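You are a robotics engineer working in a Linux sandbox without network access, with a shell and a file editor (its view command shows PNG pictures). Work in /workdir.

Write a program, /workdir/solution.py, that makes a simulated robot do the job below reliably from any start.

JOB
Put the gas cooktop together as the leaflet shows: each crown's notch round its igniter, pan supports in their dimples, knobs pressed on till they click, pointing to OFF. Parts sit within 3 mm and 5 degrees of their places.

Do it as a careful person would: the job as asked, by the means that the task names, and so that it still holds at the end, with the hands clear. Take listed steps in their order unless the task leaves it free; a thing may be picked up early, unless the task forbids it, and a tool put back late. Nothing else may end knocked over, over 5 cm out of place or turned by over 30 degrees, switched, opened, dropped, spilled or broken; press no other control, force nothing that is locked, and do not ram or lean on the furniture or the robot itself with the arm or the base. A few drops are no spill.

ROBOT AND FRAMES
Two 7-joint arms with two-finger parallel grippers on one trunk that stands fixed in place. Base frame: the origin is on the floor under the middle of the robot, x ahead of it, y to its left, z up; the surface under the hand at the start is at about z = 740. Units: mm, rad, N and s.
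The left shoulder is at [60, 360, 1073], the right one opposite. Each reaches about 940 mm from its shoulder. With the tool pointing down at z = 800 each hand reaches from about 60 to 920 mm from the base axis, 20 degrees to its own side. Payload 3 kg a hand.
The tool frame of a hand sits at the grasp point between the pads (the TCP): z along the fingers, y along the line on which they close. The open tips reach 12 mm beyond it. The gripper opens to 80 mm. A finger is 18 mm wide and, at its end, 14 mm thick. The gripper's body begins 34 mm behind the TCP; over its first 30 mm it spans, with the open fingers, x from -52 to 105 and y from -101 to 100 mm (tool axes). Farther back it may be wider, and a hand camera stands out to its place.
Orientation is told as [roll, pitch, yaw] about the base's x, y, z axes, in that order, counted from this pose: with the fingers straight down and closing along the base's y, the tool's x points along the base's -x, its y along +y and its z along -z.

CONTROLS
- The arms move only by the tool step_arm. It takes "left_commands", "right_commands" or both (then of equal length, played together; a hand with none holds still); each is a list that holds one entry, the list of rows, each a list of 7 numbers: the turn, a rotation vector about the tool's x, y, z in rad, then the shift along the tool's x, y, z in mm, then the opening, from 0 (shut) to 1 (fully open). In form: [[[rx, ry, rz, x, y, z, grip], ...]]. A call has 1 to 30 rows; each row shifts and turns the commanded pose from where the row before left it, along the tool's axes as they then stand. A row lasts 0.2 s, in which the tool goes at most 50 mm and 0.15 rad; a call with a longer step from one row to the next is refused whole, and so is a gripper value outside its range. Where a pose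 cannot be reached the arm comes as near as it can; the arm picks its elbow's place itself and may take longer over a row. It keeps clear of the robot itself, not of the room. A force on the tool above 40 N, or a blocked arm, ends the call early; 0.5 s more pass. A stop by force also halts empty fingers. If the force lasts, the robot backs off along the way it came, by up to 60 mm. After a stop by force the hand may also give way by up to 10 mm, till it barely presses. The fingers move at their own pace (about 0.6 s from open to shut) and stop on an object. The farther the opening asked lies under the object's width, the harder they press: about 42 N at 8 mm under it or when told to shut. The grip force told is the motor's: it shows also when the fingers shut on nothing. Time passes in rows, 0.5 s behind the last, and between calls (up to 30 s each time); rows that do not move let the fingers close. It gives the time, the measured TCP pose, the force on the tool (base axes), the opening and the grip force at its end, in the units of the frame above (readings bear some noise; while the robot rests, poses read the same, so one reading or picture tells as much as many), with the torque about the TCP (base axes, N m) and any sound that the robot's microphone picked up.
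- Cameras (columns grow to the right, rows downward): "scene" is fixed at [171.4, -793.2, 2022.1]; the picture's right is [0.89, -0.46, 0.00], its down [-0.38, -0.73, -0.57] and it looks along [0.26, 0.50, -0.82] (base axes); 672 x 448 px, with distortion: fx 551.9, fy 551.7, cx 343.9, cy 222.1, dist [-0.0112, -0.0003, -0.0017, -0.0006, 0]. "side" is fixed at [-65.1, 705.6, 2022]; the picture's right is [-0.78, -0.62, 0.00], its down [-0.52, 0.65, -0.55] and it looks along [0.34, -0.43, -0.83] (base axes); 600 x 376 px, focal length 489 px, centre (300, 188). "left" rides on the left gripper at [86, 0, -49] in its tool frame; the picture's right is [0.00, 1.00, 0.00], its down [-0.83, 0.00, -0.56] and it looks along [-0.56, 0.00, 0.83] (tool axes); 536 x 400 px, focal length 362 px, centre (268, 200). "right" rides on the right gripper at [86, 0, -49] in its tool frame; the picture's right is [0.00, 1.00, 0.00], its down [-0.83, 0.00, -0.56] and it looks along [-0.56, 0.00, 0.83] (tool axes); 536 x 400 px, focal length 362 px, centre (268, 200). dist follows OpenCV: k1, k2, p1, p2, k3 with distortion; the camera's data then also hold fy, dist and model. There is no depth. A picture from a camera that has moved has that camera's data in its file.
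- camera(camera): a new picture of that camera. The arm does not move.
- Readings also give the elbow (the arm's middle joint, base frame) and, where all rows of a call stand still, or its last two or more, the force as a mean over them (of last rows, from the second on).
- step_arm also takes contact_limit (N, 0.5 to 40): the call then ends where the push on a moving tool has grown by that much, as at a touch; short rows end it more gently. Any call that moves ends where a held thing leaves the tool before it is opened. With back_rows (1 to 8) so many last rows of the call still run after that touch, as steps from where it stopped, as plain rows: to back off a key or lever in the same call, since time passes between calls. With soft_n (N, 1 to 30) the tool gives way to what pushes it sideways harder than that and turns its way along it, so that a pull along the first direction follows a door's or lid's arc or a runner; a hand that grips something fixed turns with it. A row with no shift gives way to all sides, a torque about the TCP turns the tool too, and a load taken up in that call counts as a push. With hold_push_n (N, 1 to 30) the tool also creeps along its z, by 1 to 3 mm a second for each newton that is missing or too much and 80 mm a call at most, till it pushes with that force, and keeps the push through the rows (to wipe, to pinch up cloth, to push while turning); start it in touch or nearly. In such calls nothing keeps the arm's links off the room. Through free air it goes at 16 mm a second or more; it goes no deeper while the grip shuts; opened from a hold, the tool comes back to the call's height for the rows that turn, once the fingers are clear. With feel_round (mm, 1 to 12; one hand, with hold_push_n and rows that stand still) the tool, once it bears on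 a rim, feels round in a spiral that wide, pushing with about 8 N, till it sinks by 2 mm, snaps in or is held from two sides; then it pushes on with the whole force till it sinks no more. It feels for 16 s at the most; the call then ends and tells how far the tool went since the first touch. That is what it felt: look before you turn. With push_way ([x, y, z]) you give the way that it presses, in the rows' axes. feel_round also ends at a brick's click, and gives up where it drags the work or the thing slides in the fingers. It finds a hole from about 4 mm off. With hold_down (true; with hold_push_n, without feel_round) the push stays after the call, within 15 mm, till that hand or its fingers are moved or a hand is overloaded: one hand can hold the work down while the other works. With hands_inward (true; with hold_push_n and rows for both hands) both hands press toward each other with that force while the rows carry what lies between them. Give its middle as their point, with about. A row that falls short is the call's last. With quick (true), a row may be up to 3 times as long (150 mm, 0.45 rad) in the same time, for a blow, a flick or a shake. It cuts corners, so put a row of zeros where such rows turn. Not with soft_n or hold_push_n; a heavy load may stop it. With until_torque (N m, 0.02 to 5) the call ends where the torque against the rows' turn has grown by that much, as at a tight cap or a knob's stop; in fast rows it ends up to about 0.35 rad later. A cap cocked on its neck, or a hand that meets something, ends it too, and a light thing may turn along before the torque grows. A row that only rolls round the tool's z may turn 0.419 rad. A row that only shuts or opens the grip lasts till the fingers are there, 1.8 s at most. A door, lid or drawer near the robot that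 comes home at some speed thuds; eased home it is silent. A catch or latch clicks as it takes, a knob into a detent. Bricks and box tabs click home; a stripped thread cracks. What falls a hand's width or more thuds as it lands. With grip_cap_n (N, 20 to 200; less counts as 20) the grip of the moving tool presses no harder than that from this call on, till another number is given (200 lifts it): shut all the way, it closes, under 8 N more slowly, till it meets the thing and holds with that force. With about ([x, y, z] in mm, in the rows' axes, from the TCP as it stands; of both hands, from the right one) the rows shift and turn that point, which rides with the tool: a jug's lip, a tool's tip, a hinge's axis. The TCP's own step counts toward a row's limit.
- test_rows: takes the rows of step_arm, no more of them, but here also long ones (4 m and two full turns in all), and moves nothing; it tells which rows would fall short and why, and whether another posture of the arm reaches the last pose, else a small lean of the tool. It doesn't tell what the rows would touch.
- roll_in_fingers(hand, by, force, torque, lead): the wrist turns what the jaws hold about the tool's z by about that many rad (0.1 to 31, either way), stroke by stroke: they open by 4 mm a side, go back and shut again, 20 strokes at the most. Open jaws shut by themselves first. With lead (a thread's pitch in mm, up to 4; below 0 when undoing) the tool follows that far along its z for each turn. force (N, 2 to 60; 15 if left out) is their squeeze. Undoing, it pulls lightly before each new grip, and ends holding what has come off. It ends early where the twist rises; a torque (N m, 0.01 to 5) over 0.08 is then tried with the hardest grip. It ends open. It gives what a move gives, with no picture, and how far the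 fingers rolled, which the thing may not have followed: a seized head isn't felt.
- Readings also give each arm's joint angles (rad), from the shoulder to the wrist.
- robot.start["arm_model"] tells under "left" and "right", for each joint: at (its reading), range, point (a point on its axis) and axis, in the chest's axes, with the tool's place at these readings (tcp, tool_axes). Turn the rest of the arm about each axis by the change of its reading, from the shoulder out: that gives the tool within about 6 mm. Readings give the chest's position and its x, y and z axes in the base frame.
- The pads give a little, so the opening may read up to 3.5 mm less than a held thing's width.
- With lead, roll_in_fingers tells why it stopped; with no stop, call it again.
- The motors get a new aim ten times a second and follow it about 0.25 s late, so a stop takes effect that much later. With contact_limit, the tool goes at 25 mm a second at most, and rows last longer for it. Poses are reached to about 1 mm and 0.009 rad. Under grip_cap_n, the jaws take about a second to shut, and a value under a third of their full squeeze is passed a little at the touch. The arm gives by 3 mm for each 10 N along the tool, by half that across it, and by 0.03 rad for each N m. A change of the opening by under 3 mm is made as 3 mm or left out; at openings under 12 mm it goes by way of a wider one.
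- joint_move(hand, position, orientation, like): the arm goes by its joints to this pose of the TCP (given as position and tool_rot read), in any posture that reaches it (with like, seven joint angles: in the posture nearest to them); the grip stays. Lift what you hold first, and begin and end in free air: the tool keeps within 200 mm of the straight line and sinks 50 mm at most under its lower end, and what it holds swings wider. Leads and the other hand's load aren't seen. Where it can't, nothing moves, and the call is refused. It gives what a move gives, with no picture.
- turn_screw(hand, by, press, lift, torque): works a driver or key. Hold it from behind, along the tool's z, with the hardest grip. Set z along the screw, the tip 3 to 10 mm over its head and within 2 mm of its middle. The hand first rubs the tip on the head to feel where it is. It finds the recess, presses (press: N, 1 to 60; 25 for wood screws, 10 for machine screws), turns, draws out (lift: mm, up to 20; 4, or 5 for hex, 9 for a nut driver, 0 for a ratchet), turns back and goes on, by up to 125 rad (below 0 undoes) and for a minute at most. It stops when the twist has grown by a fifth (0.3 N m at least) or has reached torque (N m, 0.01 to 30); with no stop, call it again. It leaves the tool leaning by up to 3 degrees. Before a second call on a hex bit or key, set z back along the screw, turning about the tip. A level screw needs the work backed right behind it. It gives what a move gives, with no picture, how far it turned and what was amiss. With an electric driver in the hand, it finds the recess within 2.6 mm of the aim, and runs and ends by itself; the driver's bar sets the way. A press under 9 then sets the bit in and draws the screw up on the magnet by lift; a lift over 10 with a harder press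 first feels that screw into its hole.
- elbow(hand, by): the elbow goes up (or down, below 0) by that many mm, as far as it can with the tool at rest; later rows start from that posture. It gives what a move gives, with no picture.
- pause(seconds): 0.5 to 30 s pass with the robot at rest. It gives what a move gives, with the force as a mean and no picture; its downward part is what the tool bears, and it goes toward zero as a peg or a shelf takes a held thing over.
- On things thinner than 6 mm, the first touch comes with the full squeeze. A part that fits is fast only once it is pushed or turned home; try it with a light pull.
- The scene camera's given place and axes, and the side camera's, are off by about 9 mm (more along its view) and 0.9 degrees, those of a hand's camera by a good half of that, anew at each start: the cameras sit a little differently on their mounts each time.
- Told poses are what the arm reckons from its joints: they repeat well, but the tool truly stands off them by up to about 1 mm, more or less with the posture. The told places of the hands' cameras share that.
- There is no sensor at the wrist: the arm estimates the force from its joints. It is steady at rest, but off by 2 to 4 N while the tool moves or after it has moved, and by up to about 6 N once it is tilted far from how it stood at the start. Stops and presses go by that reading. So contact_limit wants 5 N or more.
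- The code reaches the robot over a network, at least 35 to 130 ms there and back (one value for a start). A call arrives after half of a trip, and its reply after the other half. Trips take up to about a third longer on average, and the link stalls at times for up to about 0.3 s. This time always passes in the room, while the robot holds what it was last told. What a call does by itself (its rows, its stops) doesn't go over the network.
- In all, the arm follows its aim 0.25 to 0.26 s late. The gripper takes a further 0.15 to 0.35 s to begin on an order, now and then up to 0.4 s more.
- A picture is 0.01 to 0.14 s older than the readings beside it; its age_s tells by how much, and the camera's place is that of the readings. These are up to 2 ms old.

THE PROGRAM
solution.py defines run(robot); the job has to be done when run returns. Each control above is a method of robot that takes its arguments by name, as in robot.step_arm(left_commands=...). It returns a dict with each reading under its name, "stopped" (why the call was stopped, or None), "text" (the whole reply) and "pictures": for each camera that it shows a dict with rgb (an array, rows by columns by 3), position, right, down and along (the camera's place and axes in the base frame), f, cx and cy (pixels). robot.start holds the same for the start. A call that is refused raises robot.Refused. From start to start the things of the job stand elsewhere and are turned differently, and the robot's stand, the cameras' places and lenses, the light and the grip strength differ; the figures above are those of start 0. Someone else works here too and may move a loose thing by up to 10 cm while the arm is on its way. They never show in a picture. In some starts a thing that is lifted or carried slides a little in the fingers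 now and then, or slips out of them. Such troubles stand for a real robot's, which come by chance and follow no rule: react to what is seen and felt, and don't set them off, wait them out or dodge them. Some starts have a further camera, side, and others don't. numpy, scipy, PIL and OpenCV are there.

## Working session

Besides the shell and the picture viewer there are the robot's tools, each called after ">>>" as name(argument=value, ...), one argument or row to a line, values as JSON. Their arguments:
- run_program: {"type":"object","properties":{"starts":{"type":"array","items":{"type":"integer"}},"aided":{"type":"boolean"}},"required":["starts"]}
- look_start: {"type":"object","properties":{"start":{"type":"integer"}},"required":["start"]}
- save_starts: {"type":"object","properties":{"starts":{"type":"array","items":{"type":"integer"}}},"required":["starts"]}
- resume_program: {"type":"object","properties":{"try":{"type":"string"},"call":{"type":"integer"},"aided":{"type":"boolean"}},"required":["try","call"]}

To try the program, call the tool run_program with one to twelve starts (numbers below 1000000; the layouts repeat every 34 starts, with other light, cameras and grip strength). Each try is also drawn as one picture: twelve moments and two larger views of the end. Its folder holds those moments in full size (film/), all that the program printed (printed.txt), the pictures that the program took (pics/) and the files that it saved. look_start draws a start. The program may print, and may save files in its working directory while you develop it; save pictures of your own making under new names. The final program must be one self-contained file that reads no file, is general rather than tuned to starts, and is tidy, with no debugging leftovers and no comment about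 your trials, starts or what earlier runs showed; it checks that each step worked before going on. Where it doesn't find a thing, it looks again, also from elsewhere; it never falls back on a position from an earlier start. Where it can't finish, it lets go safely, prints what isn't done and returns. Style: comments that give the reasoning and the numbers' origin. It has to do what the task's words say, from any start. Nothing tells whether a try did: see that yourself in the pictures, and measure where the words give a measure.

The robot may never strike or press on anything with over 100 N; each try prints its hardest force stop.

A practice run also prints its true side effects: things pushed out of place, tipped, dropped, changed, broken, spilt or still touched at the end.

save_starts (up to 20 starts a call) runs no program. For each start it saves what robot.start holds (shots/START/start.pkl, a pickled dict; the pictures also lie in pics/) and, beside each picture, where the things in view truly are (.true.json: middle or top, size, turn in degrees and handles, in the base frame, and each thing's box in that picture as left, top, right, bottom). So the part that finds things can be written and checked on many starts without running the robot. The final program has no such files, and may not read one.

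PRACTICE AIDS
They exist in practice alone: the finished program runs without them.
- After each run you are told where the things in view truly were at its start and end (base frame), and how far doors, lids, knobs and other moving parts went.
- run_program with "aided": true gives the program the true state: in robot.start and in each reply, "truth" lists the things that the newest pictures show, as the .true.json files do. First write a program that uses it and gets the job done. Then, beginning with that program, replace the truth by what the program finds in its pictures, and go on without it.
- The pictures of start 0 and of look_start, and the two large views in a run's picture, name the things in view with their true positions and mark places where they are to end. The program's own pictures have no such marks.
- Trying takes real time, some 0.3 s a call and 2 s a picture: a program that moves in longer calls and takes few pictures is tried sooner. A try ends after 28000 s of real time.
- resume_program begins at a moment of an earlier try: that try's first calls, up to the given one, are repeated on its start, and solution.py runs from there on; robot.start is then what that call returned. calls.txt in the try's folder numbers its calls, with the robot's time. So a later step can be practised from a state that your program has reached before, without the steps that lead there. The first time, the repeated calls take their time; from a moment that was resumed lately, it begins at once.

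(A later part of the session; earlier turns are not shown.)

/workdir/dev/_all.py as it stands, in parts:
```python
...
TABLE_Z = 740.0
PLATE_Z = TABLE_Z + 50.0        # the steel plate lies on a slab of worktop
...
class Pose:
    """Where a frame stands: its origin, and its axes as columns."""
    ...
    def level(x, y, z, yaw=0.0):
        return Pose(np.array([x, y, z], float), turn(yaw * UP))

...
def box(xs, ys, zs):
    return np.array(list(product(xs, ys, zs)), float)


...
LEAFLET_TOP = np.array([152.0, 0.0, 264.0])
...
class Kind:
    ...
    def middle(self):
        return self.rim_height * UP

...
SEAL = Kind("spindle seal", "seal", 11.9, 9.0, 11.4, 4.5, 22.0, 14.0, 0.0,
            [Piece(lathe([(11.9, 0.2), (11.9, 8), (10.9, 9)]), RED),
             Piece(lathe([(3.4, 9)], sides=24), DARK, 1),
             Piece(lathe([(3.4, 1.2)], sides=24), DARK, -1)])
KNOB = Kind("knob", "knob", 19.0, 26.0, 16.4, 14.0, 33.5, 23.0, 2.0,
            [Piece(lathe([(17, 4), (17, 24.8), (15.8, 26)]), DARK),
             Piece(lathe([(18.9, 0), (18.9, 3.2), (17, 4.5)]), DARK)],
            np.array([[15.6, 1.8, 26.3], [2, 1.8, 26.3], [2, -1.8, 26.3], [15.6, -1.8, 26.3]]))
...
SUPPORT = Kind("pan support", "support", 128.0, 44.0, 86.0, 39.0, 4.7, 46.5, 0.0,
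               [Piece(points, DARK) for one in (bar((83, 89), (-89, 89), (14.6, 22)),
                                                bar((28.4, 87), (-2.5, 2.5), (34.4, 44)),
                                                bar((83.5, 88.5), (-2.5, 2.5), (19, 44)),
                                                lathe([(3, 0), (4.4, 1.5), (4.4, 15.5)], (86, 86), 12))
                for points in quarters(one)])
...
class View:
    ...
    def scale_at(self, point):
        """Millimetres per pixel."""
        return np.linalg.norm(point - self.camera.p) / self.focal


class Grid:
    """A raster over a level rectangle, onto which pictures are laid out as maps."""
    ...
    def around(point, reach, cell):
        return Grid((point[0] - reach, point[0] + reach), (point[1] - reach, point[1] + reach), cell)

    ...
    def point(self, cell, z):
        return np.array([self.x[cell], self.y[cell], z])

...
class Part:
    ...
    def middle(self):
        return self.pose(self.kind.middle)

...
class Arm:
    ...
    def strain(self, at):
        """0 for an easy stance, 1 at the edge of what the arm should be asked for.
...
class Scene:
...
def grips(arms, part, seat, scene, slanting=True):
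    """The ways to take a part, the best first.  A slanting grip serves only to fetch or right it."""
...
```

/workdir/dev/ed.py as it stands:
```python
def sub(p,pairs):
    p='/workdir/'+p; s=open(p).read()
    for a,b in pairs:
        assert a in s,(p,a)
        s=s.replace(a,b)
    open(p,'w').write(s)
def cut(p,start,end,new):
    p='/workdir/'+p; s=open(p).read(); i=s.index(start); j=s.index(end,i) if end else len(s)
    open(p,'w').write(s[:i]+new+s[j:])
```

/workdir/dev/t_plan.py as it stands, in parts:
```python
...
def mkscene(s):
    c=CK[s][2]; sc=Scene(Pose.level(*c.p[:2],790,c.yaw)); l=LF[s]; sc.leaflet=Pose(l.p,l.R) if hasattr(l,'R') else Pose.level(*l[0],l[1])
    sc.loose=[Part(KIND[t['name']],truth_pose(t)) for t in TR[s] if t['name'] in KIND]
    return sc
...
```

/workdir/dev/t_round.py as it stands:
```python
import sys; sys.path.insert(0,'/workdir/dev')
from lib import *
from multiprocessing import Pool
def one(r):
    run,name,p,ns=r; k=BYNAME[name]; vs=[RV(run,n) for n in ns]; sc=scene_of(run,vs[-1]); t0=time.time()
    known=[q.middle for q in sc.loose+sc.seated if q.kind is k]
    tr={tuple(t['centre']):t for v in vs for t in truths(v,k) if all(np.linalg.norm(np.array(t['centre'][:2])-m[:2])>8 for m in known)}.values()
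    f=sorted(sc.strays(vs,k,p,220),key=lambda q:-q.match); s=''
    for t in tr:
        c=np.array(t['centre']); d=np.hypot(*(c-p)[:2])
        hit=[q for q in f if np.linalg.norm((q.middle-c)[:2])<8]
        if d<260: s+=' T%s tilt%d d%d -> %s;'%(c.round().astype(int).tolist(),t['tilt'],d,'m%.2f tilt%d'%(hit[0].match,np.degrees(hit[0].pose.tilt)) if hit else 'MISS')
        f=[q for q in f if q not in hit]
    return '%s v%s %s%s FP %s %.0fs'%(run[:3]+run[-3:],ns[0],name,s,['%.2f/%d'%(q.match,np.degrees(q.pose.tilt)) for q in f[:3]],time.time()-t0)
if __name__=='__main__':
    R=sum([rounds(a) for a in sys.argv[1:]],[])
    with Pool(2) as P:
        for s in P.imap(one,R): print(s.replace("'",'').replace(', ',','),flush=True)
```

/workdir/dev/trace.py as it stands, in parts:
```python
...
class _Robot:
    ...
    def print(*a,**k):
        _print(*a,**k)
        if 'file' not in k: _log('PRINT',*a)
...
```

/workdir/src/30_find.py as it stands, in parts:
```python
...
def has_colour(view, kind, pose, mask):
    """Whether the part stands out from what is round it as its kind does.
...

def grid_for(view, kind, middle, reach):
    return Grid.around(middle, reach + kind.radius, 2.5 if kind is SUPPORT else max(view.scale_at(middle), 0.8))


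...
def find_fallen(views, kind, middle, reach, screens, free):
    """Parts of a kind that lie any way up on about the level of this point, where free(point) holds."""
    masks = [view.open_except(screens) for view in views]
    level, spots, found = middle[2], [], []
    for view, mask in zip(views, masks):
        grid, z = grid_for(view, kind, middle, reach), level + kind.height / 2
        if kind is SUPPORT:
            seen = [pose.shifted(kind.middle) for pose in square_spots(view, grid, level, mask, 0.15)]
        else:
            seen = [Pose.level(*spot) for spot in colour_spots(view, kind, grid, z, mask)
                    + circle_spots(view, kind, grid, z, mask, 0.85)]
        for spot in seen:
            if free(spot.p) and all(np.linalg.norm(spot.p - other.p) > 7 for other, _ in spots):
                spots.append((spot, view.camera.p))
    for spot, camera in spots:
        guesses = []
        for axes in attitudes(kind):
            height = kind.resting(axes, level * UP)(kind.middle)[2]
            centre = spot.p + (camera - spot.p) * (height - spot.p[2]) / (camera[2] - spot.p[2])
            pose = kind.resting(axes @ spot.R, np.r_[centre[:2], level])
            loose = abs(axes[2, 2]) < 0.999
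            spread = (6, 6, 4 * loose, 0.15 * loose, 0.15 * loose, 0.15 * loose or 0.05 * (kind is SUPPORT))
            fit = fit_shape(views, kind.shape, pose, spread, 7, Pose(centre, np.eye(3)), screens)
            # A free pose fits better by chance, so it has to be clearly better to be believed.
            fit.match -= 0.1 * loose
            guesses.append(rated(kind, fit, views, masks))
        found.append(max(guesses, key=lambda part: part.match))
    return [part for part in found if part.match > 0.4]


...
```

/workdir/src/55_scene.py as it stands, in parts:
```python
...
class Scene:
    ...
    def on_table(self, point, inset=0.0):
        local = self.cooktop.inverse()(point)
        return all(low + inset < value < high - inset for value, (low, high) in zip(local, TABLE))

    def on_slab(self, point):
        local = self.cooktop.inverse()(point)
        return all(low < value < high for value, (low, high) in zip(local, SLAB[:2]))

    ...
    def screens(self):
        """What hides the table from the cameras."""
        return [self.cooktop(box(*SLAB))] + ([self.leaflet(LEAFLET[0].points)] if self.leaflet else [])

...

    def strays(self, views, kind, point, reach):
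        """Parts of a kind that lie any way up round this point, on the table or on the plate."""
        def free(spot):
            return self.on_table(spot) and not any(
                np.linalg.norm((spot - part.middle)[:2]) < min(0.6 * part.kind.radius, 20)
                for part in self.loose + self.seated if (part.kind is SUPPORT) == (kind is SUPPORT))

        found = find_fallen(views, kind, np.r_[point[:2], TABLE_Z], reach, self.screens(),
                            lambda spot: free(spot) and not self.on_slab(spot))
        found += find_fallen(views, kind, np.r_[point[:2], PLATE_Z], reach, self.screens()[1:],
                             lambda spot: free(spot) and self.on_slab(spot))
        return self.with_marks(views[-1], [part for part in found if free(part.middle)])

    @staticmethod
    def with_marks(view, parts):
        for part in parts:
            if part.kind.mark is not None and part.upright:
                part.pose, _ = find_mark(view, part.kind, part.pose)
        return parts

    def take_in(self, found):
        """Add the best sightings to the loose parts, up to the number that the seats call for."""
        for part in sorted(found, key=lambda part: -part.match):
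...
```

View /workdir/v/m.png

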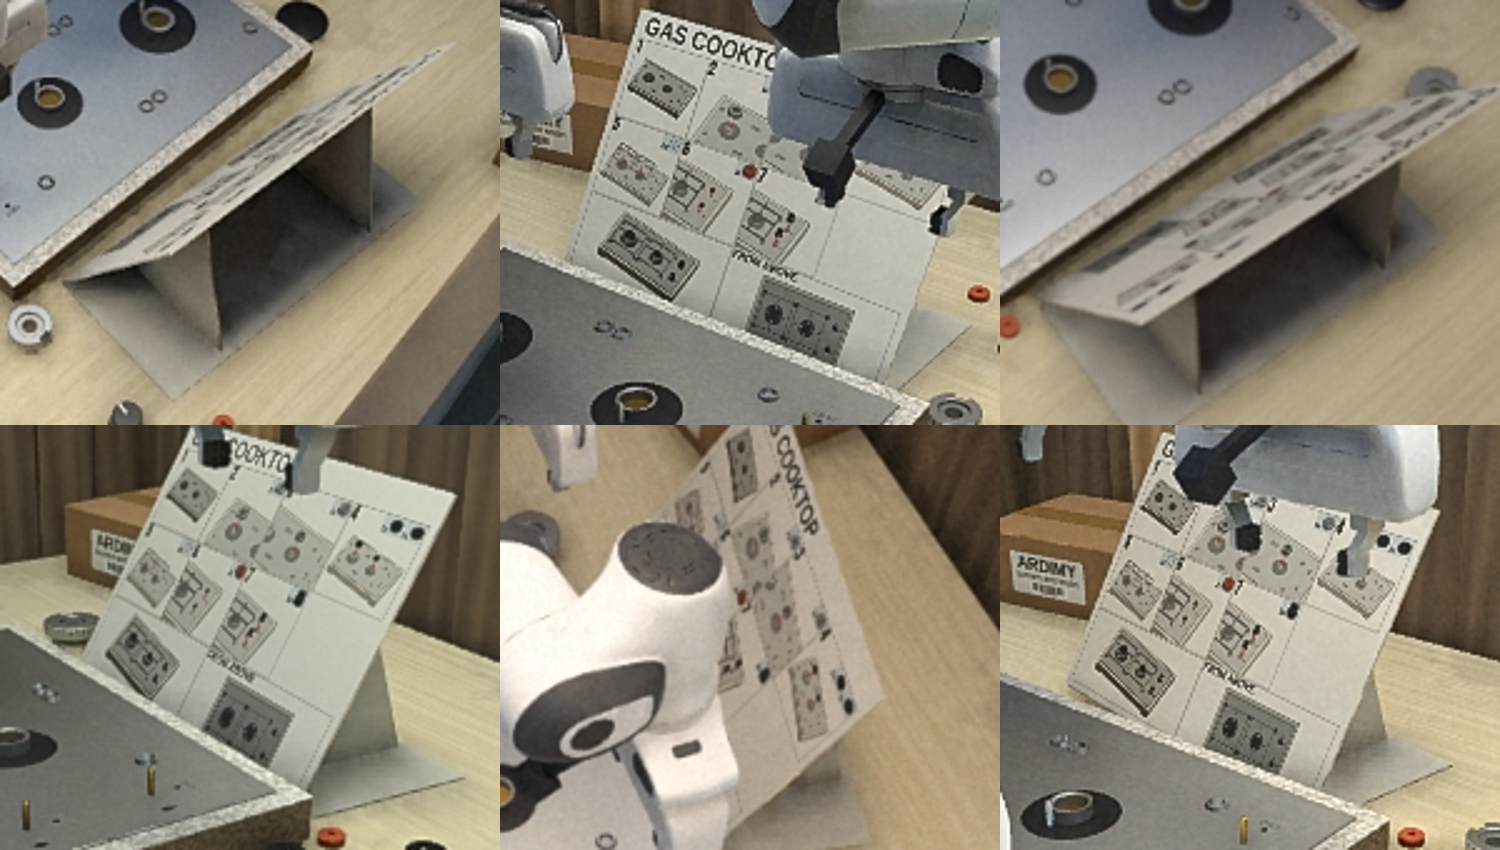

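```bash
cd /workdir; cat > dev/t_shift.py <<'EOF'
import sys; sys.path.insert(0,'/workdir/dev')
from t_plan import *
import _all
def lb(self):
    steps=[box((k*LEAFLET_TOP[0]-3,(k+.025)*LEAFLET_TOP[0]+3),(-212,212),(0,(k+.025)*LEAFLET_TOP[2]+3)) for k in np.arange(0,1,.025)]
    return [self.leaflet(b) for b in steps+[box((0,197),(-212,212),(0,3))]+[box((140,197),(y-8,y+8),(0,150)) for y in (-125,125)]]
Scene.leaflet_bodies=lb
for s in (2,30):
  for d in ((0,0),(0,25),(0,45),(25,0),(45,0),(0,80),(-8,45)):
    sc=mkscene(s); sc.loose=[p for p in sc.loose if p.kind in (SEAL,KNOB)]; arms=[Arm(Rb,'right'),Arm(Rb,'left')]
    part=max((p for p in sc.loose if p.kind is SEAL),key=lambda p:p.middle[0])
    sc.leaflet=sc.leaflet*Pose.level(*d,0)
    g=grips(arms,part,sc.seats[6],sc)
    print(s,d,len(g),[(x.arm.side,round(x.cost),np.degrees(x.at[3:]).round().tolist(),round(x.arm.strain(x.at),2)) for x in g[:3]],flush=True)
EOF
export OMP_NUM_THREADS=1; timeout 550 python dev/t_shift.py
```

```text
2 (0, 0) 0 []
2 (0, 25) 0 []
2 (0, 45) 0 []
2 (25, 0) 0 []
2 (45, 0) 0 []
2 (0, 80) 21 [('left', 22, [-134.0, -24.0, 0.0], np.float64(0.8)), ('left', 22, [-134.0, -32.0, 0.0], np.float64(0.72)), ('left', 22, [51.0, 16.0, 0.0], np.float64(0.96))]
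2 (-8, 45) 0 []
30 (0, 0) 0 []
30 (0, 25) 0 []
30 (0, 45) 18 [('right', 25, [-43.0, -32.0, 0.0], 0), ('right', 25, [17.0, -8.0, 5.0], 0), ('right', 26, [-38.0, -40.0, 0.0], 0)]
30 (25, 0) 17 [('right', 22, [187.0, 8.0, -5.0], np.float64(0.36)), ('right', 23, [182.0, 8.0, 0.0], np.float64(0.25)), ('right', 24, [12.0, -8.0, 5.0], 0)]
30 (45, 0) 19 [('right', 11, [177.0, 0.0, 0.0], np.float64(0.14)), ('right', 14, [-3.0, 0.0, 0.0], 0), ('right', 19, [172.0, 8.0, 0.0], np.float64(0.03))]
30 (0, 80) 95 [('right', 11, [177.0, 0.0, 0.0], np.float64(0.14)), ('right', 14, [-3.0, 0.0, 0.0], 0), ('right', 18, [157.0, 16.0, 0.0], 0)]
30 (-8, 45) 16 [('right', 25, [-43.0, -32.0, 0.0], 0), ('right', 26, [-38.0, -40.0, 0.0], 0), ('right', 26, [-43.0, -40.0, 0.0], 0)]
```

```bash
cd /workdir; cp -r src /tmp/src_021
python - <<'EOF'
import sys; sys.path.insert(0,'/workdir/dev')
from ed import *
sub('src/30_find.py',[
('''def grid_for(view, kind, middle, reach):
    return Grid.around(middle, reach + kind.radius, 2.5 if kind is SUPPORT else max(view.scale_at(middle), 0.8))
''','''def grid_for(view, kind, middle, reach, finest=0.8):
    return Grid.around(middle, reach + kind.radius, 2.5 if kind is SUPPORT else max(view.scale_at(middle), finest))
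'''),
('''        grid, z = grid_for(view, kind, middle, reach), level + kind.height / 2
''','''        # In cells this coarse a circle still shows if it lies 13 mm higher or lower.
        grid, z = grid_for(view, kind, middle, reach, max(0.04 * kind.radius, 0.8)), level + 0.85 * kind.height
'''),
])
EOF
export OMP_NUM_THREADS=1 OPENBLAS_NUM_THREADS=1; timeout 570 python dev/t_round.py 021 | grep -E "MISS|large crown|tilt(1[0-9][0-9]|9)" | cut -c1-120
```

```text
021t54 v21 large crown T[416,497,802] tilt6 d15 -> m0.80 tilt0; FP [] 7s
021t54 v24 large crown T[416,497,802] tilt6 d1 -> m0.78 tilt0; FP [] 7s
021t54 v27 large crown T[416,497,802] tilt6 d2 -> m0.82 tilt0; FP [0.44/57] 7s
021t54 v32 large crown T[471,476,801] tilt0 d59 -> m0.86 tilt0; FP [] 9s
021t54 v38 large crown T[471,476,801] tilt0 d1 -> m0.87 tilt0; FP [] 7s
021t54 v40 large crown T[471,476,801] tilt0 d1 -> m0.86 tilt0; FP [] 7s
021t54 v42 large crown T[471,476,801] tilt0 d1 -> m0.83 tilt0; FP [] 6s
021t54 v48 large crown T[471,476,801] tilt0 d242 -> MISS; FP [] 6s
021t54 v50 large crown FP [] 3s
021t54 v52 large crown FP [] 3s
021t54 v58 large crown FP [] 4s
021t54 v60 large crown FP [] 2s
021t54 v62 large crown FP [] 6s
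021t54 v68 large crown T[471,476,801] tilt0 d1 -> m0.84 tilt0; FP [] 6s
021t54 v70 large crown T[471,476,801] tilt0 d1 -> m0.87 tilt0; FP [] 7s
021t54 v72 large crown FP [] 1s
021t54 v105 spindle seal T[501,99,801] tilt90 d60 -> m0.71 tilt86; FP [] 2s
021t54 v109 spindle seal T[556,40,751] tilt90 d32 -> m0.83 tilt89; FP [] 1s
021t54 v115 spindle seal T[502,99,801] tilt90 d1 -> m0.51 tilt86; FP [] 1s
021t55 v20 large crown T[490,244,802] tilt4 d27 -> m0.87 tilt0; FP [] 5s
021t55 v26 large crown T[490,244,802] tilt4 d0 -> m0.81 tilt0; FP [] 7s
021t55 v28 large crown T[490,244,802] tilt4 d1 -> m0.85 tilt0; FP [] 9s
021t55 v30 large crown FP [0.49/92] 5s
021t55 v50 pan support T[408,118,829] tilt8 d42 -> MISS; T[405,115,829] tilt8 d43 -> MISS; FP [] 6s
021t55 v98 spindle seal T[391,-246,745] tilt180 d56 -> m0.91 tilt180; FP [] 1s
021t55 v109 knob T[529,-181,807] tilt94 d38 -> m0.77 tilt92; FP [0.47/52] 8s
021t55 v113 knob T[666,-272,753] tilt180 d69 -> m0.79 tilt180; FP [] 6s
021t56 v20 large crown T[558,143,801] tilt0 d4 -> m0.86 tilt0; FP [] 8s
021t56 v26 large crown T[558,143,801] tilt0 d0 -> m0.83 tilt0; FP [] 5s
021t56 v28 large crown FP [] 2s
021t56 v30 large crown T[558,143,801] tilt0 d3 -> m0.84 tilt0; FP [] 5s
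021t56 v36 large crown T[558,143,801] tilt0 d15 -> m0.92 tilt0; FP [] 6s
021t56 v39 large crown T[558,143,801] tilt0 d161 -> m0.83 tilt0; FP [] 6s
021t56 v90 knob T[443,-689,753] tilt0 d189 -> MISS; FP [] 1s
021t56 v94 knob T[627,-372,758] tilt95 d28 -> m0.77 tilt94; FP [] 2s
021t57 v24 small crown T[661,-306,757] tilt166 d72 -> m0.84 tilt166; FP [0.58/83] 3s
021t57 v27 small crown T[661,-306,757] tilt166 d61 -> m0.79 tilt166; FP [0.45/76,0.44/89,0.43/87] 8s
021t57 v40 large cap T[599,418,746] tilt180 d55 -> m1.00 tilt180; FP [] 2s
021t57 v86 spindle seal T[663,-285,744] tilt0 d5 -> MISS; FP [] 2s
021t57 v92 spindle seal T[663,-285,744] tilt0 d166 -> MISS; FP [0.42/156] 3s
021t57 v104 spindle seal T[663,-285,744] tilt0 d17 -> MISS; FP [] 2s
021t58 v20 large crown T[590,170,813] tilt2 d34 -> MISS; FP [] 4s
021t58 v26 large crown T[590,170,813] tilt2 d0 -> m0.71 tilt2; FP [] 4s
021t58 v28 large crown T[590,170,813] tilt2 d41 -> MISS; FP [] 4s
021t58 v30 large crown T[590,170,813] tilt2 d187 -> m0.75 tilt2; FP [] 5s
021t59 v26 small crown T[663,-133,751] tilt180 d59 -> m0.91 tilt180; FP [0.47/118,0.44/93] 8s
021t59 v29 small crown T[663,-133,751] tilt180 d138 -> m0.83 tilt180; FP [0.43/120,0.42/98,0.40/112] 7s
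021t59 v32 small crown T[663,-133,751] tilt180 d78 -> m0.86 tilt180; FP [0.50/95] 9s
021t59 v35 small crown T[663,-133,751] tilt180 d117 -> m0.84 tilt180; FP [] 7s
021t59 v38 small crown T[663,-133,751] tilt180 d67 -> m0.86 tilt180; FP [0.43/93] 8s
021t59 v41 small crown T[663,-133,751] tilt180 d72 -> m0.86 tilt180; FP [0.41/92] 7s
021t59 v44 small crown T[663,-133,751] tilt180 d77 -> m0.89 tilt180; FP [0.41/75] 4s
021t59 v61 spindle seal T[587,-209,745] tilt180 d29 -> m0.85 tilt0; FP [0.49/93] 2s
021t59 v67 spindle seal T[624,-228,745] tilt180 d93 -> m0.79 tilt180; FP [0.42/180] 2s
```

```bash
cd /workdir; python - <<'EOF'
import sys; sys.path.insert(0,'/workdir/dev')
from ed import *
sub('src/30_find.py',[
('''    """Parts of a kind that lie any way up on about the level of this point, where free(point) holds."""
''','''    """Parts of a kind that lie any way up on about the level of this point, where free(point) holds.

    Only on the table and on the plate is a level part's height known.
    """
'''),
('''            loose = abs(axes[2, 2]) < 0.999
''','''            loose = abs(axes[2, 2]) < 0.999 or level not in (TABLE_Z, PLATE_Z)
'''),
])
cut('src/55_scene.py','    def strays(self','    @staticmethod\n    def with_marks','''    def strays(self, views, kind, point, reach, lift=0.0):
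        """Parts of a kind that lie any way up round this point, that high over the table or the plate."""
        def free(spot):
            return self.on_table(spot) and not any(
                np.linalg.norm((spot - part.middle)[:2]) < min(0.6 * part.kind.radius, 20)
                for part in self.loose + self.seated
                if part.kind is kind or not lift and (part.kind is SUPPORT) == (kind is SUPPORT))

        found = find_fallen(views, kind, np.r_[point[:2], TABLE_Z + lift], reach, self.screens(),
                            lambda spot: free(spot) and not self.on_slab(spot))
        found += find_fallen(views, kind, np.r_[point[:2], PLATE_Z + lift], reach, self.screens()[1:],
                             lambda spot: free(spot) and self.on_slab(spot))
        return self.with_marks(views[-1], [part for part in found if free(part.middle)])

''')
sub('dev/t_round.py',[('''    f=sorted(sc.strays(vs,k,p,220),key=lambda q:-q.match); s=\'\'''','''    f=[]
    for lift in (0,14,30):
        f+=sc.strays(vs,k,p,220,lift)
        if any(q.match>.6 for q in f): break
    f.sort(key=lambda q:-q.match); s=' L%d'%lift''')])
EOF
export OMP_NUM_THREADS=1 OPENBLAS_NUM_THREADS=1; timeout 570 python dev/t_round.py 021 | grep -E " L(14|30)" | cut -c1-130
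```

```text
021t54 v48 large crown L30 T[471,476,801] tilt0 d242 -> MISS; FP [0.42/7,0.41/8] 20s
021t54 v50 large crown L30 FP [0.56/8] 13s
021t54 v52 large crown L30 FP [0.61/9] 12s
021t54 v58 large crown L14 FP [0.61/3,0.52/91,0.43/94] 14s
021t54 v60 large crown L30 FP [0.58/9] 8s
021t54 v62 large crown L30 FP [0.64/9,0.46/93,0.41/78] 25s
021t54 v72 large crown L30 FP [0.56/170,0.56/169,0.55/168] 9s
021t54 v115 spindle seal L30 T[502,99,801] tilt90 d1 -> m0.51 tilt86; FP [] 5s
021t55 v30 large crown L14 FP [0.61/173,0.61/173,0.52/54] 11s
021t55 v46 pan support L30 T[456,-49,822] tilt6 d50 -> m0.52 tilt6; FP [] 18s
021t55 v50 pan support L30 T[408,118,829] tilt8 d42 -> MISS; T[405,115,829] tilt8 d43 -> MISS; FP [] 16s
021t56 v28 large crown L30 FP [0.58/169,0.57/169,0.57/170] 7s
021t56 v90 knob L30 T[443,-689,753] tilt0 d189 -> MISS; FP [0.57/67,0.56/68,0.55/113] 8s
021t57 v30 small crown L30 FP [0.53/90,0.52/90,0.46/66] 15s
021t57 v36 small crown L30 FP [0.61/59,0.57/66,0.53/59] 16s
021t57 v86 spindle seal L30 T[663,-285,744] tilt0 d5 -> MISS; FP [] 6s
021t57 v92 spindle seal L30 T[663,-285,744] tilt0 d166 -> MISS; FP [0.42/156] 9s
021t57 v95 spindle seal L30 FP [] 10s
021t57 v104 spindle seal L30 T[663,-285,744] tilt0 d17 -> MISS; FP [] 6s
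021t57 v110 spindle seal L30 FP [] 10s
021t58 v20 large crown L14 T[590,170,813] tilt2 d34 -> m0.76 tilt2; FP [] 10s
021t58 v28 large crown L14 T[590,170,813] tilt2 d41 -> m0.81 tilt1; FP [0.65/173,0.42/169] 11s
021t58 v60 pan support L30 T[550,337,787] tilt12 d39 -> m0.56 tilt12; FP [] 26s
```

```bash
cd /workdir; python - <<'EOF'
import sys; sys.path.insert(0,'/workdir/dev')
from ed import *
sub('src/30_find.py',[
('''    return [part for part in found if part.match > 0.4]
''','''    return [part for part in found if part.match > 0.4 and (
        kind is SUPPORT or any(has_colour(view, kind, part.pose, mask) for view, mask in zip(views, masks)))]
'''),
])
EOF
export OMP_NUM_THREADS=1 OPENBLAS_NUM_THREADS=1; timeout 570 python dev/t_round.py 021 019 020 > /tmp/r.txt; grep -E "MISS|FP \[0" /tmp/r.txt | cut -c1-130; wc -l /tmp/r.txt
```

```text
021t54 v27 large crown L0 T[416,497,802] tilt6 d2 -> m0.82 tilt0; FP [0.44/57] 7s
021t54 v48 large crown L30 T[471,476,801] tilt0 d242 -> MISS; FP [] 18s
021t54 v58 large crown L30 FP [0.52/91,0.52/91,0.43/94] 20s
021t54 v62 large crown L30 FP [0.46/93,0.41/78] 23s
021t55 v30 large crown L30 FP [0.52/52,0.52/54,0.49/92] 17s
021t55 v50 pan support L30 T[408,118,829] tilt8 d42 -> MISS; T[405,115,829] tilt8 d43 -> MISS; FP [] 17s
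021t55 v67 spindle seal L0 FP [0.95/180] 1s
021t55 v71 spindle seal L0 FP [0.95/180] 1s
021t55 v103 spindle seal L0 FP [0.92/180] 3s
021t55 v109 knob L0 T[529,-181,807] tilt94 d38 -> m0.77 tilt92; FP [0.47/52] 8s
021t56 v59 small cap L0 T[514,-184,796] tilt0 d6 -> m0.89 tilt0; FP [0.40/65] 3s
021t56 v90 knob L30 T[443,-689,753] tilt0 d189 -> MISS; FP [] 9s
021t57 v24 small crown L0 T[661,-306,757] tilt166 d72 -> m0.84 tilt166; FP [0.58/83] 3s
021t57 v27 small crown L0 T[661,-306,757] tilt166 d61 -> m0.79 tilt166; FP [0.45/76,0.44/89,0.43/87] 9s
021t57 v30 small crown L30 FP [0.53/90,0.52/90,0.45/117] 16s
021t57 v36 small crown L30 FP [0.61/59,0.53/59,0.48/64] 18s
021t57 v86 spindle seal L30 T[663,-285,744] tilt0 d5 -> MISS; FP [] 7s
021t57 v92 spindle seal L30 T[663,-285,744] tilt0 d166 -> MISS; FP [] 9s
021t57 v104 spindle seal L30 T[663,-285,744] tilt0 d17 -> MISS; FP [] 7s
021t58 v43 large cap L0 T[662,386,746] tilt0 d87 -> m1.00 tilt0; FP [0.48/56] 7s
021t59 v26 small crown L0 T[663,-133,751] tilt180 d59 -> m0.91 tilt180; FP [0.47/118,0.44/93] 9s
021t59 v29 small crown L0 T[663,-133,751] tilt180 d138 -> m0.83 tilt180; FP [0.43/120,0.40/112] 9s
021t59 v32 small crown L0 T[663,-133,751] tilt180 d78 -> m0.86 tilt180; FP [0.50/95] 10s
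021t59 v38 small crown L0 T[663,-133,751] tilt180 d67 -> m0.86 tilt180; FP [0.43/93] 9s
021t59 v41 small crown L0 T[663,-133,751] tilt180 d72 -> m0.86 tilt180; FP [0.41/92] 8s
021t59 v44 small crown L0 T[663,-133,751] tilt180 d77 -> m0.89 tilt180; FP [0.41/75] 5s
019t42 v21 large crown L0 FP [0.94/180,0.46/58] 6s
019t42 v33 small crown L0 T[602,417,751] tilt180 d3 -> m0.96 tilt180; FP [0.63/107,0.44/58,0.43/103] 5s
019t42 v56 small cap L0 T[740,351,746] tilt180 d1 -> m1.00 tilt180; FP [0.47/102,0.42/65] 5s
019t46 v21 large crown L0 T[686,288,751] tilt0 d80 -> m0.85 tilt0; FP [0.42/84] 6s
019t46 v38 small crown L0 T[754,304,751] tilt180 d2 -> m0.93 tilt180; FP [0.44/94,0.43/124,0.42/73] 9s
83 /tmp/r.txt
```

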